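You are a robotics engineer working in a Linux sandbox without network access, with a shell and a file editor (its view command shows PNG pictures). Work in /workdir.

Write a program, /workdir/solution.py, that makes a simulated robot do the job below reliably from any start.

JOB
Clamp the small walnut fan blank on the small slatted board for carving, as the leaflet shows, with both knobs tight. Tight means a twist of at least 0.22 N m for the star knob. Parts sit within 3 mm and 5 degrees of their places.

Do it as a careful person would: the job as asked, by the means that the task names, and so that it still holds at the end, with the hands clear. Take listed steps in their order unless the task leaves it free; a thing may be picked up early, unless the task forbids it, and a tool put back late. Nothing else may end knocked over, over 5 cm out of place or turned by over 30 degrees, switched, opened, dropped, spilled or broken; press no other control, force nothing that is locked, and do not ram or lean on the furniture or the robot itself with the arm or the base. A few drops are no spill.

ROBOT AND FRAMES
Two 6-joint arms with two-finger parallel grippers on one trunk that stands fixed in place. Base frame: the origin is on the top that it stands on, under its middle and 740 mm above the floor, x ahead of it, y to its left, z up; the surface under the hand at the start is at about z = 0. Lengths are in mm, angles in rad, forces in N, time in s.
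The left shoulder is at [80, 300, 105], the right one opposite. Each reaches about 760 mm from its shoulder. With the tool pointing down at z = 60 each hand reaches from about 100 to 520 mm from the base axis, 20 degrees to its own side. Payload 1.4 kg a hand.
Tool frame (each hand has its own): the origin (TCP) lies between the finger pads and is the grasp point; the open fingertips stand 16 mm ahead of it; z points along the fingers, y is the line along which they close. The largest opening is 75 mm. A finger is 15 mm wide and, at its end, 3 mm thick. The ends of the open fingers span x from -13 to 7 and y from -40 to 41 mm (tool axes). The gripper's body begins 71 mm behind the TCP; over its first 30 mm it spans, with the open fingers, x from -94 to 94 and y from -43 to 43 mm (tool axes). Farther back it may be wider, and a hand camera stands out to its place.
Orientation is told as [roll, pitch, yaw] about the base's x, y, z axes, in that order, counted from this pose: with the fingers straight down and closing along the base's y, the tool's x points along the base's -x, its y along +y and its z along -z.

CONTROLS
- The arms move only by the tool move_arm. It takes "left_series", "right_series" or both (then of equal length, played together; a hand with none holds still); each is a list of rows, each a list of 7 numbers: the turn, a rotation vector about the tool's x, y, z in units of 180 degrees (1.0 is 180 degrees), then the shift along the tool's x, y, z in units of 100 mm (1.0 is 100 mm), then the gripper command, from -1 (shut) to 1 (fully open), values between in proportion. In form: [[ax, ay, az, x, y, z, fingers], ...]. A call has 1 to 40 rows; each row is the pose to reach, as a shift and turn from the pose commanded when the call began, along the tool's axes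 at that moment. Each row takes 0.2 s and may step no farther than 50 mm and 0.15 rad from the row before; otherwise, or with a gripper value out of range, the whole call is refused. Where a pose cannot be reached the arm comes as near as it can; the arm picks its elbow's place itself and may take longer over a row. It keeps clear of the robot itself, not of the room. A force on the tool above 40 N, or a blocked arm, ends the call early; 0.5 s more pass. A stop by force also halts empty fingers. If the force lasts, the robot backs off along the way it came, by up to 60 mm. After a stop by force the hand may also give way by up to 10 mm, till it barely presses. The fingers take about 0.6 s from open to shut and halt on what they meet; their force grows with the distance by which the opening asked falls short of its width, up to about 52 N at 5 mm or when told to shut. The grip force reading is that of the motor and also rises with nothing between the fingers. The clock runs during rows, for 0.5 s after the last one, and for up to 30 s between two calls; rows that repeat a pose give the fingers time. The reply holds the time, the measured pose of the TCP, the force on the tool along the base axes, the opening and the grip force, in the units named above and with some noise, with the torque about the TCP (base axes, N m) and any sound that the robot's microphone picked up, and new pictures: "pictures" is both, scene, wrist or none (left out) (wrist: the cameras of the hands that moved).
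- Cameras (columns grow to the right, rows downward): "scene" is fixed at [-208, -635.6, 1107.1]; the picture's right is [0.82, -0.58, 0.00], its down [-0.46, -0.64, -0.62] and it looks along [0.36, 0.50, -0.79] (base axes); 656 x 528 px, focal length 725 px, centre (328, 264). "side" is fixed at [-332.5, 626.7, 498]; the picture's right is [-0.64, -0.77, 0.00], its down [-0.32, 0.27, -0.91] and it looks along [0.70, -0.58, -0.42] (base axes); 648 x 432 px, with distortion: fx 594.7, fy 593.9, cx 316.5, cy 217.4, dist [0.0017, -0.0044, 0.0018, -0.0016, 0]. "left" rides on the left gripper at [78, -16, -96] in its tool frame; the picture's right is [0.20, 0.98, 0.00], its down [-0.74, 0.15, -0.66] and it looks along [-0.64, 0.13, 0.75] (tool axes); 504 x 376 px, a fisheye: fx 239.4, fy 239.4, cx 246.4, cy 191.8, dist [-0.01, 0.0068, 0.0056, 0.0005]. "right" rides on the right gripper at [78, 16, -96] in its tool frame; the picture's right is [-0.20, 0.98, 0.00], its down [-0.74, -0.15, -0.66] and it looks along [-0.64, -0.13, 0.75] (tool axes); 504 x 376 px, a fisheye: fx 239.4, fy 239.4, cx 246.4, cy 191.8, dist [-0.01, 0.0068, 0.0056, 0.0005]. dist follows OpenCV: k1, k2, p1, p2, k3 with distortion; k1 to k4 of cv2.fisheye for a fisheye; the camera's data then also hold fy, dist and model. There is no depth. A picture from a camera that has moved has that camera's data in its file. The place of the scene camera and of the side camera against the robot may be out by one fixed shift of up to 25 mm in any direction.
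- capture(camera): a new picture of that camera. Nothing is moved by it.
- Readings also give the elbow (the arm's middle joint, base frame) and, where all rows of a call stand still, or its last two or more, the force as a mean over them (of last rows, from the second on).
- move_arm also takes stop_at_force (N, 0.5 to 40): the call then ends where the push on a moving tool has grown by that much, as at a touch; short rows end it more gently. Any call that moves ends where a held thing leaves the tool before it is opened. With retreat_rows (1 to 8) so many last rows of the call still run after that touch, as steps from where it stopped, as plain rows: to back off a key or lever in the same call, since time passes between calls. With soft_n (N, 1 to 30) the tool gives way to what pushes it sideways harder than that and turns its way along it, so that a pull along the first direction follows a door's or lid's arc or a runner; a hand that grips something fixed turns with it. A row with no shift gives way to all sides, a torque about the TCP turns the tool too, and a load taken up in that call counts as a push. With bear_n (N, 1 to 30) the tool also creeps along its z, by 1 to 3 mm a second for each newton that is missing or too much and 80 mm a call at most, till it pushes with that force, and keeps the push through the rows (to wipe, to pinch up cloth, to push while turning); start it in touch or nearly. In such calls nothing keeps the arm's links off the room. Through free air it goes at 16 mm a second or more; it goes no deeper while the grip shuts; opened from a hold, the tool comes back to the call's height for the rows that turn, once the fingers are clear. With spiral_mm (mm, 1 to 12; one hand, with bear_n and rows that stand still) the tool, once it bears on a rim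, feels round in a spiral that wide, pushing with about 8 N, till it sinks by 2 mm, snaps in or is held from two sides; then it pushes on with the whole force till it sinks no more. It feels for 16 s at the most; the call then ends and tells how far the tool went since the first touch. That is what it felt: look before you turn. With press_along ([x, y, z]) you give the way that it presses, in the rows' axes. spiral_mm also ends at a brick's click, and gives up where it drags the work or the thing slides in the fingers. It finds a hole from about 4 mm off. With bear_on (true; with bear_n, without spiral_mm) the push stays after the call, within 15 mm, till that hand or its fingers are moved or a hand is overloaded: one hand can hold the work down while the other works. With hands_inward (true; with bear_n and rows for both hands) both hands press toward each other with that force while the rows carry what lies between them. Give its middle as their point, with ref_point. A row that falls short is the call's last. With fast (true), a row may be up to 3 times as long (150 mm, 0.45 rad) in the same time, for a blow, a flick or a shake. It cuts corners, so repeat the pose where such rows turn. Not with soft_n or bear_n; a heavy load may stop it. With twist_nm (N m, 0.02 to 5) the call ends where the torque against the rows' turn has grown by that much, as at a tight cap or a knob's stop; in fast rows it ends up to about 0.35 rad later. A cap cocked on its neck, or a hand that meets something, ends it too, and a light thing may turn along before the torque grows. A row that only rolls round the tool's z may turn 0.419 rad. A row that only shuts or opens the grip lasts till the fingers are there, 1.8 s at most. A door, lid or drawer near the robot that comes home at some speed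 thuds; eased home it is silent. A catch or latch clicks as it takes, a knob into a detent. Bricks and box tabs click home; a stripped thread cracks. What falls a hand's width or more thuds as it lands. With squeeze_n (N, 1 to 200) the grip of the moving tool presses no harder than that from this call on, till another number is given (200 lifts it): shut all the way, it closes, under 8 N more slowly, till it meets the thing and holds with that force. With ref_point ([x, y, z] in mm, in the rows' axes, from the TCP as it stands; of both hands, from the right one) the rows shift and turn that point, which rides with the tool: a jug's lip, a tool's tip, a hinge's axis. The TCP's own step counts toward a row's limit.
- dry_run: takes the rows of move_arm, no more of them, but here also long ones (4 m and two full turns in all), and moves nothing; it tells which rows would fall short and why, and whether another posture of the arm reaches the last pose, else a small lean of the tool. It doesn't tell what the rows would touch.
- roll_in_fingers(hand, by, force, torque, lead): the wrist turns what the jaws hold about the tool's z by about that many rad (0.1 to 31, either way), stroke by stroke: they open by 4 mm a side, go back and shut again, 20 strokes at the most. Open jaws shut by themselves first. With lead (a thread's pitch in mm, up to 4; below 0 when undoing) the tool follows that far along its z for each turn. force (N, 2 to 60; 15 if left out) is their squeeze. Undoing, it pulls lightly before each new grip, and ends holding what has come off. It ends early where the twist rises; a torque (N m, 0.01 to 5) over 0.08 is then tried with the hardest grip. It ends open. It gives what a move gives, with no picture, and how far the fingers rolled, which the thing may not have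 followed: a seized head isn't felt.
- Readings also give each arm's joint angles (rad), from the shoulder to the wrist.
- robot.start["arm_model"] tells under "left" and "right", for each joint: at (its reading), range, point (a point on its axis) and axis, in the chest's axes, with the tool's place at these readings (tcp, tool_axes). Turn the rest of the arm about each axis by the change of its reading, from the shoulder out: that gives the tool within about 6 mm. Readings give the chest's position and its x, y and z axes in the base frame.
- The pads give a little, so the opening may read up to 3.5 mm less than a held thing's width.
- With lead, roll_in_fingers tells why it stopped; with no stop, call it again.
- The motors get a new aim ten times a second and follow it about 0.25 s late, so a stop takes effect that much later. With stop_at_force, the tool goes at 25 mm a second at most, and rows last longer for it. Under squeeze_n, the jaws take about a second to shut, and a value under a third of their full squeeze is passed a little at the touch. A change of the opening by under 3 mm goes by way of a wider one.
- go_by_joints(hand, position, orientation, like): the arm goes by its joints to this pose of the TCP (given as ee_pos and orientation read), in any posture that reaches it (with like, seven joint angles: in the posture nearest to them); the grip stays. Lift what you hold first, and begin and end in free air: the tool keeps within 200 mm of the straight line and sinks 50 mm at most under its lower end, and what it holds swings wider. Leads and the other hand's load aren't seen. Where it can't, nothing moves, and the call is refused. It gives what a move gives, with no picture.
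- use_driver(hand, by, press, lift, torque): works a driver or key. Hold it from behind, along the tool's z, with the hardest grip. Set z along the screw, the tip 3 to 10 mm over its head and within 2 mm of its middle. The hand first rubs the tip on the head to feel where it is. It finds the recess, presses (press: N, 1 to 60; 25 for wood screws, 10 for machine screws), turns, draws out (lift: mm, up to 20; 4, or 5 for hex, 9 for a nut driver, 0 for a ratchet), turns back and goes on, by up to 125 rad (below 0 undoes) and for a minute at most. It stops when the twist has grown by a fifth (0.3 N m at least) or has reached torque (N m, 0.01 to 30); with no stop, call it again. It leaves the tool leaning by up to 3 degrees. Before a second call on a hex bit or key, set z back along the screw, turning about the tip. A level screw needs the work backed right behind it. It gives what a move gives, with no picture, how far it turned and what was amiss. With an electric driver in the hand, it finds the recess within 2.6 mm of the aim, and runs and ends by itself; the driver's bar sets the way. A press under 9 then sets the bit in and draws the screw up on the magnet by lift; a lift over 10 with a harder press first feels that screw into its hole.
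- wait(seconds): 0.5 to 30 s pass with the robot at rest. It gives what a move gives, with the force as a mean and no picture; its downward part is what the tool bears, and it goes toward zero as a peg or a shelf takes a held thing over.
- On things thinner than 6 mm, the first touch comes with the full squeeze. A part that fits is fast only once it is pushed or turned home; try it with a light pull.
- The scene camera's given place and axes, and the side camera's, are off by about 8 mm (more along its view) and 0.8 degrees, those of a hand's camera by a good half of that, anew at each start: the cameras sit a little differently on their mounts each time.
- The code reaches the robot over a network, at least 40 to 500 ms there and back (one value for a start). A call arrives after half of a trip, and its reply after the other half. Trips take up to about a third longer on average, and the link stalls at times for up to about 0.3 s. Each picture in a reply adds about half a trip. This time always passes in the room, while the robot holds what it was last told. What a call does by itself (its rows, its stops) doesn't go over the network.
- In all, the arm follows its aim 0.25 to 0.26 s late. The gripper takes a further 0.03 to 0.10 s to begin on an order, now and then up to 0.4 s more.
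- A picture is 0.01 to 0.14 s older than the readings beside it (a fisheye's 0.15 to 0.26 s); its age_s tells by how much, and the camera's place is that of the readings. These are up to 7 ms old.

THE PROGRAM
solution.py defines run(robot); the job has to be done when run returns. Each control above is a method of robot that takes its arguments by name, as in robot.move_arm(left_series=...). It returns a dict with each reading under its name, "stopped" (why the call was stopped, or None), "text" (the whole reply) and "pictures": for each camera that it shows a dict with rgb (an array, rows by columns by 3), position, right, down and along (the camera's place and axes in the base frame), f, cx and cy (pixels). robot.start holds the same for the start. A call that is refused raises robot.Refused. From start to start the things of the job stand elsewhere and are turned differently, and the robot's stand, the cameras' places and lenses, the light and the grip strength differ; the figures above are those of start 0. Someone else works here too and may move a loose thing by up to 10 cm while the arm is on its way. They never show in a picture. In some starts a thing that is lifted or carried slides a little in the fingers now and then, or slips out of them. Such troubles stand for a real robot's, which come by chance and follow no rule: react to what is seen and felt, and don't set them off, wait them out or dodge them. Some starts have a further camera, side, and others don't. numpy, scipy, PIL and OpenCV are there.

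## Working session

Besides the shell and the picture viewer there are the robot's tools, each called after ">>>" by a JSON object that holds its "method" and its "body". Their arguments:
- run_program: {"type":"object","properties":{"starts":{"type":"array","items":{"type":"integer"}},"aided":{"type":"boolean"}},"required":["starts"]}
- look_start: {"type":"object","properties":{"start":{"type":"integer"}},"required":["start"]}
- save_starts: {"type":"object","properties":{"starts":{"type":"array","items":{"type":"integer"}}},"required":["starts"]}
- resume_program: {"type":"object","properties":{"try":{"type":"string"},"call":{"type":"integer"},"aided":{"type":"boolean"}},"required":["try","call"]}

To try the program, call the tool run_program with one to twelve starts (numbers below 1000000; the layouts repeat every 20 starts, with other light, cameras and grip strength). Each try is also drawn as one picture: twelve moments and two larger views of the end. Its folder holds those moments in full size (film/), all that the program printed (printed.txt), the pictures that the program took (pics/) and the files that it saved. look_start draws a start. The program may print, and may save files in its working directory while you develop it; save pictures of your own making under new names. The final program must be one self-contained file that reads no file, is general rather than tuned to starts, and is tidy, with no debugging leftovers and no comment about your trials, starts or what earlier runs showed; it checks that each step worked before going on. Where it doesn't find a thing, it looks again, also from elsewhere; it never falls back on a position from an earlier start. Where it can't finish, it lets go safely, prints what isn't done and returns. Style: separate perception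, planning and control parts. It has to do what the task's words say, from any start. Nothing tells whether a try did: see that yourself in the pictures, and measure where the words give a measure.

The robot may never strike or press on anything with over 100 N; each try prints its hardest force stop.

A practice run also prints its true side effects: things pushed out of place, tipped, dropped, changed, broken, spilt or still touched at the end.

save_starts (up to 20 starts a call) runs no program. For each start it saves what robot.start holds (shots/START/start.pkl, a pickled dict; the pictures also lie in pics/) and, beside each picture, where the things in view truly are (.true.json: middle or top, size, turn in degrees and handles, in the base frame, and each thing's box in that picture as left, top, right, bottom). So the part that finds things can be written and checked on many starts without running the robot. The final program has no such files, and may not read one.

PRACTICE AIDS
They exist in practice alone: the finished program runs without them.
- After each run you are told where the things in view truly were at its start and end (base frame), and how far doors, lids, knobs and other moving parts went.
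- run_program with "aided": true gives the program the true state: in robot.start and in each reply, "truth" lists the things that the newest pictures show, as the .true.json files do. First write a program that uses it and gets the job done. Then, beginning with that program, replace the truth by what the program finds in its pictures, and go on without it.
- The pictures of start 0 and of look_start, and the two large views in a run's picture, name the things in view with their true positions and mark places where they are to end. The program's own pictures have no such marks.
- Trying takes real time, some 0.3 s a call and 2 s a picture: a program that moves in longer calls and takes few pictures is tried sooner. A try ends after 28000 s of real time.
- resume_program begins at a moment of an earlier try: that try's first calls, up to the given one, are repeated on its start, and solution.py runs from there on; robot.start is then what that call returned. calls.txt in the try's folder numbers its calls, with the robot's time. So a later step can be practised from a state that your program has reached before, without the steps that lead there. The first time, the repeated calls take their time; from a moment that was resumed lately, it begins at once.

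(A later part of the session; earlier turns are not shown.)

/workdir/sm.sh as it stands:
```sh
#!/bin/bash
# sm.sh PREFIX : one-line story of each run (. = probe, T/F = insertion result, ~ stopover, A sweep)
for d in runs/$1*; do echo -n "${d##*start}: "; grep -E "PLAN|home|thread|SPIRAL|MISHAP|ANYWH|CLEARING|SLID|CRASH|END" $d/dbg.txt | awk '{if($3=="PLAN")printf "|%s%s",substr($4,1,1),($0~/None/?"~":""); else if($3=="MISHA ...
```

>>> {"method": "run_program", "body": {"starts": [54,55,56,57,58,59,62,72], "aided": true}}

```text
start 54: the program ran to its end; ended at 1073 s after 622 calls; force stops 0; side effects: none; picture: runs/018_start54/film.png
truly, at the start (base frame, mm): small slatted board middle [350.0, 30.0, 34.0], turned -90.0 degrees; small walnut fan blank middle [398.0, 320.0, 20.0], turned -90.0 degrees; pine bench dog middle [252.0, 330.0, 19.0], turned 102.0 degrees; pine bench dog middle [221.0, 198.0, 19.0], turned -170.0 degrees; pine bench dog middle [475.0, 47.0, 19.0], turned 123.0 degrees; hold-down clamp middle [389.0, -303.0, 26.0], turned 104.0 degrees; hold-down clamp middle [409.0, -170.0, 12.0], turned -177.0 degrees; star knob middle [224.0, -218.0, 13.0], turned -175.0 degrees; star knob middle [233.0, -336.0, 13.0], turned 88.0 degrees; blank board middle [360.0, 320.0, 14.0], turned -90.0 degrees; clamp board middle [340.0, -255.0, 16.0], turned -90.0 degrees; green t-shirt middle [408.0, -460.0, 44.0], its own corners (two of the hem, then the upper outer ends) [[400.0, -366.0, 3.0], [427.0, -470.0, 2.0], [279.0, -379.0, 12.0], [467.0, -391.0, 1.0]], the middle of its top edge [376.0, -570.0, 4.0], 12% lying open; blue duster middle [284.0, 524.0, 15.0], its own corners [[260.0, 517.0, 6.0], [215.0, 492.0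, 1.0], [394.0, 495.0, 1.0], [390.0, 620.0, 1.0]], 35% lying open; yellow duster middle [601.0, 471.0, 17.0], its own corners [[516.0, 501.0, 1.0], [499.0, 463.0, 1.0], [676.0, 467.0, 1.0], [649.0, 538.0, 3.0]], 29% lying open; clamping leaflet middle [605.0, 30.0, 133.0], turned -90.0 degrees; folded green t-shirt middle [474.0, -384.0, -271.0], turned -89.0 degrees
truly, at the end (base frame, mm): small slatted board middle [349.0, 31.0, 34.0], turned -90.0 degrees; small walnut fan blank middle [345.0, 30.0, 38.0], turned -90.0 degrees; pine bench dog middle [384.0, -39.0, 28.0], turned 168.0 degrees; pine bench dog middle [383.0, 101.0, 28.0], turned 50.0 degrees; pine bench dog middle [407.0, 31.0, 28.0], turned 110.0 degrees; hold-down clamp middle [326.0, 139.0, 44.0], turned -91.0 degrees; hold-down clamp middle [326.0, -76.0, 44.0], turned 89.0 degrees; star knob middle [326.0, -82.0, 74.0], turned 169.0 degrees; star knob middle [326.0, 144.0, 74.0], turned 59.0 degrees; blank board middle [360.0, 320.0, 14.0], turned -90.0 degrees; green t-shirt middle [408.0, -460.0, 44.0], its own corners (two of the hem, then the upper outer ends) [[400.0, -366.0, 3.0], [427.0, -470.0, 2.0], [279.0, -379.0, 12.0], [467.0, -391.0, 1.0]], the middle of its top edge [376.0, -570.0, 4.0], 12% lying open; blue duster middle [284.0, 524.0, 15.0], its own corners [[260.0, 517.0, 6.0], [215.0, 492.0, 1.0], [394.0, 495.0, 1.0], [390.0, 620.0, 1.0]], 35% lying open; clamp board middle [340.0, -255.0, 16.0], turned -90.0 degrees; yellow duster middle [601.0, 471.0, 17.0], its own corners [[516.0, 501.0, 1.0], [499.0, 463.0, 1.0], [676.0, 467.0, 1.0], [649.0, 538.0, 3.0]], 29% lying open
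truly, parts that move: mailer right outer wall turns from 90 (shut) to 0 (open) degrees: -0 at the start, -0 to -0 on the way, -0 at the end; mailer right inner wall turns from 90 (shut) to 0 (open) degrees: 0 at the start, 0 to 0 on the way, 0 at the end
Setback: stopped in row 8 (left hand): the held thing left the tool; the commanded pose is now the measured one
The blank is clamped and both knobs are tight.

start 55: the program ran to its end; ended at 1028 s after 579 calls; force stops 0; side effects: none; picture: runs/018_start55/film.png
truly, at the start (base frame, mm): small slatted board middle [350.0, 30.0, 34.0], turned -90.0 degrees; small walnut fan blank middle [398.0, 320.0, 20.0], turned -90.0 degrees; pine bench dog middle [196.0, 243.0, 19.0], turned -141.0 degrees; pine bench dog middle [315.0, 382.0, 28.0], turned 180.0 degrees; pine bench dog middle [298.0, 438.0, 19.0], turned -94.0 degrees; hold-down clamp middle [203.0, -295.0, 8.0], turned -110.0 degrees; hold-down clamp middle [480.0, -27.0, 8.0], turned 92.0 degrees; star knob middle [213.0, -159.0, 13.0], turned 97.0 degrees; star knob middle [176.0, -17.0, 13.0], turned 80.0 degrees; blank board middle [360.0, 320.0, 14.0], turned -90.0 degrees; clamp board middle [331.0, -254.0, 16.0], turned -85.0 degrees; green t-shirt middle [408.0, -460.0, 44.0], its own corners (two of the hem, then the upper outer ends) [[400.0, -366.0, 3.0], [427.0, -470.0, 2.0], [279.0, -379.0, 12.0], [467.0, -391.0, 1.0]], the middle of its top edge [376.0, -570.0, 4.0], 12% lying open; blue duster middle [284.0, 524.0, 15.0], its own corners [[260.0, 517.0, 6.0], [215.0, 492.0, 1.0], [394.0, 495.0, 1.0], [390.0, 620.0, 1.0]], 35% lying open; yellow duster middle [601.0, 471.0, 17.0], its own corners [[516.0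, 501.0, 1.0], [499.0, 463.0, 1.0], [676.0, 467.0, 1.0], [649.0, 538.0, 3.0]], 29% lying open; clamping leaflet middle [605.0, 30.0, 133.0], turned -90.0 degrees
truly, at the end (base frame, mm): small slatted board middle [350.0, 31.0, 34.0], turned -90.0 degrees; small walnut fan blank middle [346.0, 30.0, 38.0], turned -91.0 degrees; pine bench dog middle [408.0, 30.0, 28.0], turned -105.0 degrees; pine bench dog middle [384.0, -39.0, 28.0], turned 132.0 degrees; pine bench dog middle [384.0, 100.0, 28.0], turned -162.0 degrees; hold-down clamp middle [327.0, 139.0, 44.0], turned -91.0 degrees; hold-down clamp middle [328.0, -76.0, 44.0], turned 91.0 degrees; star knob middle [327.0, -82.0, 74.0], turned 49.0 degrees; star knob middle [327.0, 144.0, 74.0], turned -74.0 degrees; blank board middle [360.0, 320.0, 14.0], turned -90.0 degrees; green t-shirt middle [408.0, -460.0, 44.0], its own corners (two of the hem, then the upper outer ends) [[400.0, -366.0, 3.0], [427.0, -470.0, 2.0], [279.0, -379.0, 12.0], [467.0, -391.0, 1.0]], the middle of its top edge [376.0, -570.0, 4.0], 12% lying open; blue duster middle [284.0, 524.0, 15.0], its own corners [[260.0, 517.0, 6.0], [215.0, 492.0, 1.0], [394.0, 495.0, 1.0], [390.0, 620.0, 1.0]], 35% lying open; clamp board middle [331.0, -254.0, 16.0], turned -85.0 degrees; yellow duster middle [601.0, 471.0, 17.0], its own corners [[516.0, 501.0, 1.0], [499.0, 463.0, 1.0], [676.0, 467.0, 1.0], [649.0, 538.0, 3.0]], 29% lying open
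The blank is clamped and both knobs are tight.

start 56: the program ran to its end; ended at 1166 s after 671 calls; force stops 0; side effects: none; picture: runs/018_start56/film.png
truly, at the start (base frame, mm): small slatted board middle [343.0, 74.0, 34.0], turned -91.0 degrees; small walnut fan blank middle [376.0, 359.0, 20.0], turned -95.0 degrees; pine bench dog middle [165.0, 452.0, 19.0], turned 175.0 degrees; pine bench dog middle [191.0, 280.0, 19.0], turned -119.0 degrees; pine bench dog middle [145.0, 229.0, 19.0], turned 120.0 degrees; hold-down clamp middle [109.0, 45.0, 8.0], turned -137.0 degrees; hold-down clamp middle [321.0, -274.0, 17.0], turned -168.0 degrees; star knob middle [430.0, -269.0, 13.0], turned -170.0 degrees; star knob middle [158.0, -227.0, 13.0], turned -17.0 degrees; green t-shirt middle [358.0, -410.0, 44.0], its own corners (two of the hem, then the upper outer ends) [[350.0, -316.0, 3.0], [377.0, -420.0, 2.0], [229.0, -329.0, 12.0], [417.0, -341.0, 1.0]], the middle of its top edge [326.0, -520.0, 4.0], 12% lying open; blank board middle [310.0, 370.0, 14.0], turned -90.0 degrees; clamp board middle [302.0, -204.0, 16.0], turned -88.0 degrees; yellow duster middle [551.0, 521.0, 17.0], its own corners [[466.0, 551.0, 1.0], [449.0, 513.0, 1.0], [626.0, 517.0, 1.0], [599.0, 588.0, 3.0]], 29% lying open; clamping leaflet middle [556.0, 47.0, 133.0], turned -91.0 degrees; blue duster middle [234.0, 574.0, 15.0], its own corners [[210.0, 567.0, 6.0], [165.0, 542.0, 1.0], [344.0, 545.0, 1.0], [340.0, 670.0, 1.0]], 35% lying open; folding board middle [390.0, 410.0, -295.0], turned -90.0 degrees
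truly, at the end (base frame, mm): small slatted board middle [342.0, 75.0, 34.0], turned -91.0 degrees; small walnut fan blank middle [337.0, 73.0, 38.0], turned -91.0 degrees; pine bench dog middle [378.0, 143.0, 28.0], turned -106.0 degrees; pine bench dog middle [400.0, 73.0, 28.0], turned 74.0 degrees; pine bench dog middle [376.0, 5.0, 28.0], turned 164.0 degrees; hold-down clamp middle [321.0, 182.0, 44.0], turned -92.0 degrees; hold-down clamp middle [318.0, -32.0, 44.0], turned 88.0 degrees; star knob middle [317.0, -38.0, 74.0], turned 65.0 degrees; star knob middle [321.0, 188.0, 74.0], turned 172.0 degrees; green t-shirt middle [358.0, -410.0, 44.0], its own corners (two of the hem, then the upper outer ends) [[350.0, -316.0, 3.0], [377.0, -420.0, 2.0], [229.0, -329.0, 12.0], [417.0, -341.0, 1.0]], the middle of its top edge [326.0, -520.0, 4.0], 12% lying open; blank board middle [310.0, 370.0, 14.0], turned -90.0 degrees; blue duster middle [234.0, 574.0, 15.0], its own corners [[210.0, 567.0, 6.0], [165.0, 542.0, 1.0], [344.0, 545.0, 1.0], [340.0, 670.0, 1.0]], 35% lying open; clamp board middle [302.0, -204.0, 16.0], turned -88.0 degrees; yellow duster middle [551.0, 521.0, 17.0], its own corners [[466.0, 551.0, 1.0], [449.0, 513.0, 1.0], [626.0, 517.0, 1.0], [599.0, 588.0, 3.0]], 29% lying open
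The blank is clamped and both knobs are tight.

start 57: the program ran to its end; ended at 1045 s after 634 calls; force stops 0; side effects: none; picture: runs/018_start57/film.png
truly, at the start (base frame, mm): small slatted board middle [350.0, 30.0, 34.0], turned -90.0 degrees; small walnut fan blank middle [398.0, 320.0, 20.0], turned -90.0 degrees; pine bench dog middle [206.0, 211.0, 19.0], turned -89.0 degrees; pine bench dog middle [220.0, 105.0, 19.0], turned 96.0 degrees; pine bench dog middle [208.0, 425.0, 19.0], turned -50.0 degrees; hold-down clamp middle [206.0, -323.0, 8.0], turned 36.0 degrees; hold-down clamp middle [291.0, -289.0, 26.0], turned 85.0 degrees; star knob middle [352.0, -165.0, 22.0], turned 98.0 degrees; star knob middle [299.0, -171.0, 22.0], turned 10.0 degrees; blank board middle [360.0, 320.0, 14.0], turned -90.0 degrees; clamp board middle [340.0, -255.0, 16.0], turned -90.0 degrees; green t-shirt middle [408.0, -460.0, 44.0], its own corners (two of the hem, then the upper outer ends) [[400.0, -366.0, 3.0], [427.0, -470.0, 2.0], [279.0, -379.0, 12.0], [467.0, -391.0, 1.0]], the middle of its top edge [376.0, -570.0, 4.0], 12% lying open; blue duster middle [284.0, 524.0, 15.0], its own corners [[260.0, 517.0, 6.0], [215.0, 492.0, 1.0], [394.0, 495.0, 1.0], [390.0, 620.0, 1.0]], 35% lying open; yellow duster middle [601.0, 471.0, 17.0], its own corners [[516.0, 501.0, 1.0], [499.0, 463.0, 1.0], [676.0, 467.0, 1.0], [649.0, 538.0, 3.0]], 29% lying open; clamping leaflet middle [588.0, 9.0, 133.0], turned -91.0 degrees; folded green t-shirt middle [474.0, -384.0, -271.0], turned -89.0 degrees
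truly, at the end (base frame, mm): small slatted board middle [350.0, 30.0, 34.0], turned -90.0 degrees; small walnut fan blank middle [347.0, 31.0, 38.0], turned -91.0 degrees; pine bench dog middle [384.0, -40.0, 28.0], turned -35.0 degrees; pine bench dog middle [385.0, 100.0, 28.0], turned -38.0 degrees; pine bench dog middle [408.0, 29.0, 28.0], turned -179.0 degrees; hold-down clamp middle [328.0, 137.0, 44.0], turned -90.0 degrees; hold-down clamp middle [326.0, -77.0, 44.0], turned 89.0 degrees; star knob middle [328.0, 143.0, 74.0], turned -109.0 degrees; star knob middle [326.0, -83.0, 74.0], turned -64.0 degrees; green t-shirt middle [408.0, -460.0, 44.0], its own corners (two of the hem, then the upper outer ends) [[400.0, -366.0, 3.0], [427.0, -470.0, 2.0], [279.0, -379.0, 12.0], [467.0, -391.0, 1.0]], the middle of its top edge [376.0, -570.0, 4.0], 12% lying open; blank board middle [360.0, 320.0, 14.0], turned -90.0 degrees; blue duster middle [284.0, 524.0, 15.0], its own corners [[260.0, 517.0, 6.0], [215.0, 492.0, 1.0], [394.0, 495.0, 1.0], [390.0, 620.0, 1.0]], 35% lying open; clamp board middle [340.0, -255.0, 16.0], turned -90.0 degrees; yellow duster middle [601.0, 471.0, 17.0], its own corners [[516.0, 501.0, 1.0], [499.0, 463.0, 1.0], [676.0, 467.0, 1.0], [649.0, 538.0, 3.0]], 29% lying open
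The blank is clamped and both knobs are tight.

start 58: the program ran to its end; ended at 1047 s after 626 calls; force stops 0; side effects: none; picture: runs/018_start58/film.png
truly, at the start (base frame, mm): small slatted board middle [326.0, -10.0, 34.0], turned 178.0 degrees; small walnut fan blank middle [398.0, 320.0, 20.0], turned -90.0 degrees; pine bench dog middle [247.0, 356.0, 19.0], turned 41.0 degrees; pine bench dog middle [488.0, 269.0, 19.0], turned -18.0 degrees; pine bench dog middle [390.0, 137.0, 19.0], turned 52.0 degrees; hold-down clamp middle [258.0, -298.0, 13.0], turned -117.0 degrees; hold-down clamp middle [330.0, -254.0, 17.0], turned -89.0 degrees; star knob middle [377.0, -215.0, 22.0], turned -41.0 degrees; star knob middle [210.0, -387.0, 13.0], turned 177.0 degrees; blank board middle [360.0, 320.0, 14.0], turned -90.0 degrees; clamp board middle [340.0, -255.0, 16.0], turned -90.0 degrees; green t-shirt middle [408.0, -460.0, 44.0], its own corners (two of the hem, then the upper outer ends) [[400.0, -366.0, 3.0], [427.0, -470.0, 2.0], [279.0, -379.0, 12.0], [467.0, -391.0, 1.0]], the middle of its top edge [376.0, -570.0, 4.0], 12% lying open; blue duster middle [284.0, 524.0, 15.0], its own corners [[260.0, 517.0, 6.0], [215.0, 492.0, 1.0], [394.0, 495.0, 1.0], [390.0, 620.0, 1.0]], 35% lying open; yellow duster middle [601.0, 471.0, 17.0], its own corners [[516.0, 501.0, 1.0], [499.0, 463.0, 1.0], [676.0, 467.0, 1.0], [649.0, 538.0, 3.0]], 29% lying open; clamping leaflet middle [605.0, 30.0, 133.0], turned -90.0 degrees; folded green t-shirt middle [474.0, -384.0, -271.0], turned -89.0 degrees
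truly, at the end (base frame, mm): small slatted board middle [326.0, -9.0, 34.0], turned 178.0 degrees; small walnut fan blank middle [326.0, -5.0, 38.0], turned 179.0 degrees; pine bench dog middle [394.0, -47.0, 28.0], turned 109.0 degrees; pine bench dog middle [323.0, -68.0, 28.0], turned -75.0 degrees; pine bench dog middle [255.0, -42.0, 28.0], turned 9.0 degrees; hold-down clamp middle [219.0, 16.0, 44.0], turned -2.0 degrees; hold-down clamp middle [435.0, 10.0, 44.0], turned 178.0 degrees; star knob middle [214.0, 17.0, 74.0], turned -170.0 degrees; star knob middle [439.0, 10.0, 74.0], turned -15.0 degrees; green t-shirt middle [408.0, -460.0, 44.0], its own corners (two of the hem, then the upper outer ends) [[400.0, -366.0, 3.0], [427.0, -470.0, 2.0], [279.0, -379.0, 12.0], [467.0, -391.0, 1.0]], the middle of its top edge [376.0, -570.0, 4.0], 12% lying open; blank board middle [360.0, 320.0, 14.0], turned -90.0 degrees; blue duster middle [284.0, 524.0, 15.0], its own corners [[260.0, 517.0, 6.0], [215.0, 492.0, 1.0], [394.0, 495.0, 1.0], [390.0, 620.0, 1.0]], 35% lying open; clamp board middle [339.0, -255.0, 16.0], turned -90.0 degrees; yellow duster middle [601.0, 471.0, 17.0], its own corners [[516.0, 501.0, 1.0], [499.0, 463.0, 1.0], [676.0, 467.0, 1.0], [649.0, 538.0, 3.0]], 29% lying open
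The blank is clamped and both knobs are tight.

start 59: the program ran to its end; ended at 1335 s after 742 calls; force stops 0; side effects: none; picture: runs/018_start59/film.png
truly, at the start (base frame, mm): small slatted board middle [350.0, -70.0, 34.0], turned -90.0 degrees; small walnut fan blank middle [398.0, 220.0, 20.0], turned -90.0 degrees; pine bench dog middle [198.0, 177.0, 19.0], turned 1.0 degrees; pine bench dog middle [291.0, 334.0, 15.0], turned -17.0 degrees; pine bench dog middle [191.0, -93.0, 19.0], turned -74.0 degrees; hold-down clamp middle [468.0, -329.0, 8.0], turned 28.0 degrees; hold-down clamp middle [354.0, -312.0, 17.0], turned -14.0 degrees; star knob middle [317.0, -419.0, 22.0], turned 36.0 degrees; star knob middle [190.0, -351.0, 13.0], turned 100.0 degrees; clamp board middle [340.0, -355.0, 16.0], turned -90.0 degrees; blank board middle [360.0, 220.0, 14.0], turned -90.0 degrees; blue duster middle [284.0, 424.0, 15.0], its own corners [[260.0, 417.0, 6.0], [215.0, 392.0, 1.0], [394.0, 395.0, 1.0], [390.0, 520.0, 1.0]], 35% lying open; yellow duster middle [601.0, 371.0, 17.0], its own corners [[516.0, 401.0, 1.0], [499.0, 363.0, 1.0], [676.0, 367.0, 1.0], [649.0, 438.0, 3.0]], 29% lying open; clamping leaflet middle [608.0, -135.0, 133.0], turned -90.0 degrees; green t-shirt middle [408.0, -560.0, 44.0], its own corners (two of the hem, then the upper outer ends) [[400.0, -466.0, 3.0], [427.0, -570.0, 2.0], [279.0, -479.0, 12.0], [467.0, -491.0, 1.0]], the middle of its top edge [376.0, -670.0, 4.0], 12% lying open
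truly, at the end (base frame, mm): small slatted board middle [351.0, -70.0, 34.0], turned -90.0 degrees; small walnut fan blank middle [347.0, -71.0, 38.0], turned -90.0 degrees; pine bench dog middle [385.0, -1.0, 28.0], turned -153.0 degrees; pine bench dog middle [409.0, -70.0, 28.0], turned -166.0 degrees; pine bench dog middle [386.0, -140.0, 28.0], turned -173.0 degrees; hold-down clamp middle [327.0, 37.0, 44.0], turned -90.0 degrees; hold-down clamp middle [327.0, -178.0, 44.0], turned 89.0 degrees; star knob middle [328.0, -183.0, 74.0], turned 37.0 degrees; star knob middle [328.0, 43.0, 74.0], turned -92.0 degrees; blue duster middle [284.0, 424.0, 15.0], its own corners [[260.0, 417.0, 6.0], [215.0, 392.0, 1.0], [394.0, 395.0, 1.0], [390.0, 520.0, 1.0]], 35% lying open; clamp board middle [340.0, -355.0, 16.0], turned -90.0 degrees; green t-shirt middle [408.0, -560.0, 44.0], its own corners (two of the hem, then the upper outer ends) [[400.0, -466.0, 3.0], [427.0, -570.0, 2.0], [279.0, -479.0, 12.0], [467.0, -491.0, 1.0]], the middle of its top edge [376.0, -670.0, 4.0], 12% lying open; blank board middle [360.0, 220.0, 14.0], turned -90.0 degrees; yellow duster middle [601.0, 371.0, 17.0], its own corners [[516.0, 401.0, 1.0], [499.0, 363.0, 1.0], [676.0, 367.0, 1.0], [649.0, 438.0, 3.0]], 29% lying open
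The blank is clamped and both knobs are tight.

start 62: the program ran to its end; ended at 1062 s after 661 calls; force stops 0; side effects: none; picture: runs/018_start62/film.png
truly, at the start (base frame, mm): small slatted board middle [360.0, 128.0, 34.0], turned -86.0 degrees; small walnut fan blank middle [428.0, 477.0, 20.0], turned 168.0 degrees; pine bench dog middle [207.0, 373.0, 19.0], turned 63.0 degrees; pine bench dog middle [273.0, 538.0, 28.0], turned 34.0 degrees; pine bench dog middle [202.0, 482.0, 19.0], turned -118.0 degrees; hold-down clamp middle [214.0, -217.0, 8.0], turned -96.0 degrees; hold-down clamp middle [284.0, -186.0, 26.0], turned 90.0 degrees; star knob middle [350.0, -191.0, 22.0], turned 0.0 degrees; star knob middle [215.0, -54.0, 13.0], turned 33.0 degrees; blue duster middle [284.0, 624.0, 15.0], its own corners [[260.0, 617.0, 6.0], [215.0, 592.0, 1.0], [394.0, 595.0, 1.0], [390.0, 720.0, 1.0]], 35% lying open; clamp board middle [340.0, -155.0, 16.0], turned -90.0 degrees; green t-shirt middle [408.0, -360.0, 44.0], its own corners (two of the hem, then the upper outer ends) [[400.0, -266.0, 3.0], [427.0, -370.0, 2.0], [279.0, -279.0, 12.0], [467.0, -291.0, 1.0]], the middle of its top edge [376.0, -470.0, 4.0], 12% lying open; blank board middle [363.0, 427.0, 14.0], turned -94.0 degrees; clamping leaflet middle [592.0, 75.0, 133.0], turned -95.0 degrees; yellow duster middle [601.0, 571.0, 17.0], its own corners [[516.0, 601.0, 1.0], [499.0, 563.0, 1.0], [676.0, 567.0, 1.0], [649.0, 638.0, 3.0]], 29% lying open
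truly, at the end (base frame, mm): small slatted board middle [360.0, 128.0, 34.0], turned -86.0 degrees; small walnut fan blank middle [357.0, 130.0, 38.0], turned -86.0 degrees; pine bench dog middle [399.0, 61.0, 28.0], turned -148.0 degrees; pine bench dog middle [391.0, 200.0, 28.0], turned 130.0 degrees; pine bench dog middle [419.0, 132.0, 28.0], turned 126.0 degrees; hold-down clamp middle [331.0, 234.0, 44.0], turned -86.0 degrees; hold-down clamp middle [344.0, 20.0, 44.0], turned 94.0 degrees; star knob middle [345.0, 14.0, 74.0], turned -131.0 degrees; star knob middle [330.0, 240.0, 74.0], turned -118.0 degrees; green t-shirt middle [408.0, -360.0, 44.0], its own corners (two of the hem, then the upper outer ends) [[400.0, -266.0, 3.0], [427.0, -370.0, 2.0], [279.0, -279.0, 12.0], [467.0, -291.0, 1.0]], the middle of its top edge [376.0, -470.0, 4.0], 12% lying open; blank board middle [363.0, 427.0, 14.0], turned -94.0 degrees; blue duster middle [284.0, 624.0, 15.0], its own corners [[260.0, 617.0, 6.0], [215.0, 592.0, 1.0], [394.0, 595.0, 1.0], [390.0, 720.0, 1.0]], 35% lying open; clamp board middle [340.0, -155.0, 16.0], turned -90.0 degrees
truly, parts that move: mailer right front ear turns from 90 (shut) to 0 (open) degrees: -0 at the start, -0 to -0 on the way, -0 at the end
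Setback: the left arm does not reach
The blank is clamped and both knobs are tight.

start 72: the program ran to its end; ended at 1061 s after 669 calls; force stops 0; side effects: none; picture: runs/018_start72/film.png
truly, at the start (base frame, mm): small slatted board middle [314.0, 162.0, 34.0], turned 176.0 degrees; small walnut fan blank middle [388.0, 481.0, 20.0], turned -90.0 degrees; pine bench dog middle [316.0, 527.0, 21.0], turned -125.0 degrees; pine bench dog middle [315.0, 307.0, 19.0], turned 78.0 degrees; pine bench dog middle [222.0, 324.0, 19.0], turned 45.0 degrees; hold-down clamp middle [336.0, -64.0, 17.0], turned 83.0 degrees; hold-down clamp middle [179.0, -66.0, 8.0], turned 131.0 degrees; star knob middle [221.0, -184.0, 13.0], turned -151.0 degrees; star knob middle [461.0, -168.0, 13.0], turned -149.0 degrees; green t-shirt middle [408.0, -309.0, 42.0], its own corners (two of the hem, then the upper outer ends) [[400.0, -216.0, 3.0], [427.0, -320.0, 2.0], [278.0, -230.0, 12.0], [467.0, -241.0, 1.0]], the middle of its top edge [376.0, -420.0, 4.0], 12% lying open; blank board middle [350.0, 480.0, 14.0], turned -90.0 degrees; clamp board middle [333.0, -107.0, 16.0], turned -90.0 degrees; clamping leaflet middle [610.0, 131.0, 133.0], turned -90.0 degrees; yellow duster middle [601.0, 621.0, 17.0], its own corners [[516.0, 651.0, 1.0], [499.0, 613.0, 1.0], [676.0, 617.0, 1.0], [649.0, 688.0, 3.0]], 29% lying open; blue duster middle [284.0, 674.0, 15.0], its own corners [[260.0, 667.0, 6.0], [215.0, 642.0, 1.0], [394.0, 645.0, 1.0], [390.0, 770.0, 1.0]], 35% lying open
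truly, at the end (base frame, mm): small slatted board middle [314.0, 163.0, 34.0], turned 176.0 degrees; small walnut fan blank middle [314.0, 165.0, 38.0], turned 177.0 degrees; pine bench dog middle [381.0, 123.0, 28.0], turned 13.0 degrees; pine bench dog middle [242.0, 132.0, 28.0], turned 169.0 degrees; pine bench dog middle [311.0, 104.0, 28.0], turned -139.0 degrees; hold-down clamp middle [422.0, 179.0, 44.0], turned 177.0 degrees; hold-down clamp middle [209.0, 193.0, 44.0], turned -4.0 degrees; star knob middle [428.0, 178.0, 74.0], turned 94.0 degrees; star knob middle [203.0, 193.0, 74.0], turned 138.0 degrees; green t-shirt middle [408.0, -309.0, 43.0], its own corners (two of the hem, then the upper outer ends) [[400.0, -216.0, 3.0], [427.0, -320.0, 2.0], [278.0, -230.0, 12.0], [467.0, -241.0, 1.0]], the middle of its top edge [376.0, -420.0, 4.0], 12% lying open; blank board middle [350.0, 480.0, 14.0], turned -90.0 degrees; blue duster middle [284.0, 674.0, 15.0], its own corners [[260.0, 667.0, 6.0], [215.0, 642.0, 1.0], [394.0, 645.0, 1.0], [390.0, 770.0, 1.0]], 35% lying open; clamp board middle [333.0, -107.0, 16.0], turned -90.0 degrees
Setback: the fan blank is not where it was
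The blank is clamped and both knobs are tight.
```

```bash
cd /workdir && wc -l src/*.py && ./sm.sh 018
```

```text
   139 src/a_geometry.py
   332 src/b_models.py
   254 src/c_vision.py
   176 src/d_calibration.py
   397 src/e_finding.py
   120 src/f_routes.py
   246 src/g_grasps.py
   161 src/h_control.py
   214 src/i_survey.py
   253 src/j_handling.py
   160 src/k_job.py
  2452 total
54: |b.T|b.T|b.T|f M178(one)|f.T|c.T|c.T|s.T|s.T END[]
55: |b.T|b.T|b.T|f.T|c.T|c.T|s.T|s.T END[]
56: |b.T|b.T|b.T|f.T|c.T|c~|c.T|s.T|s~|s.T END[]
57: |b.T|b.T|b.T|f.T|c.T|c~|c.T|s.T|s.F.T END[]
58: |b.T|b.T|b.T|f.T|c.T|c.T|s.T|s.T END[]
59: AA|b.T|b.T|b~|b.T|f.T|c.T|c~|c.T|s.T|s.T END[]
62: |b.T|b.T|b.T|f.T|c.T|c<slid259> M259(reach)|c.T|s.T|s.T END[]
72: |b.T|b.T|b~ CLEARING('fan|b.T|f M202(was)|f.T|c.T|c~|c.T|s.T|s.T END[]
```

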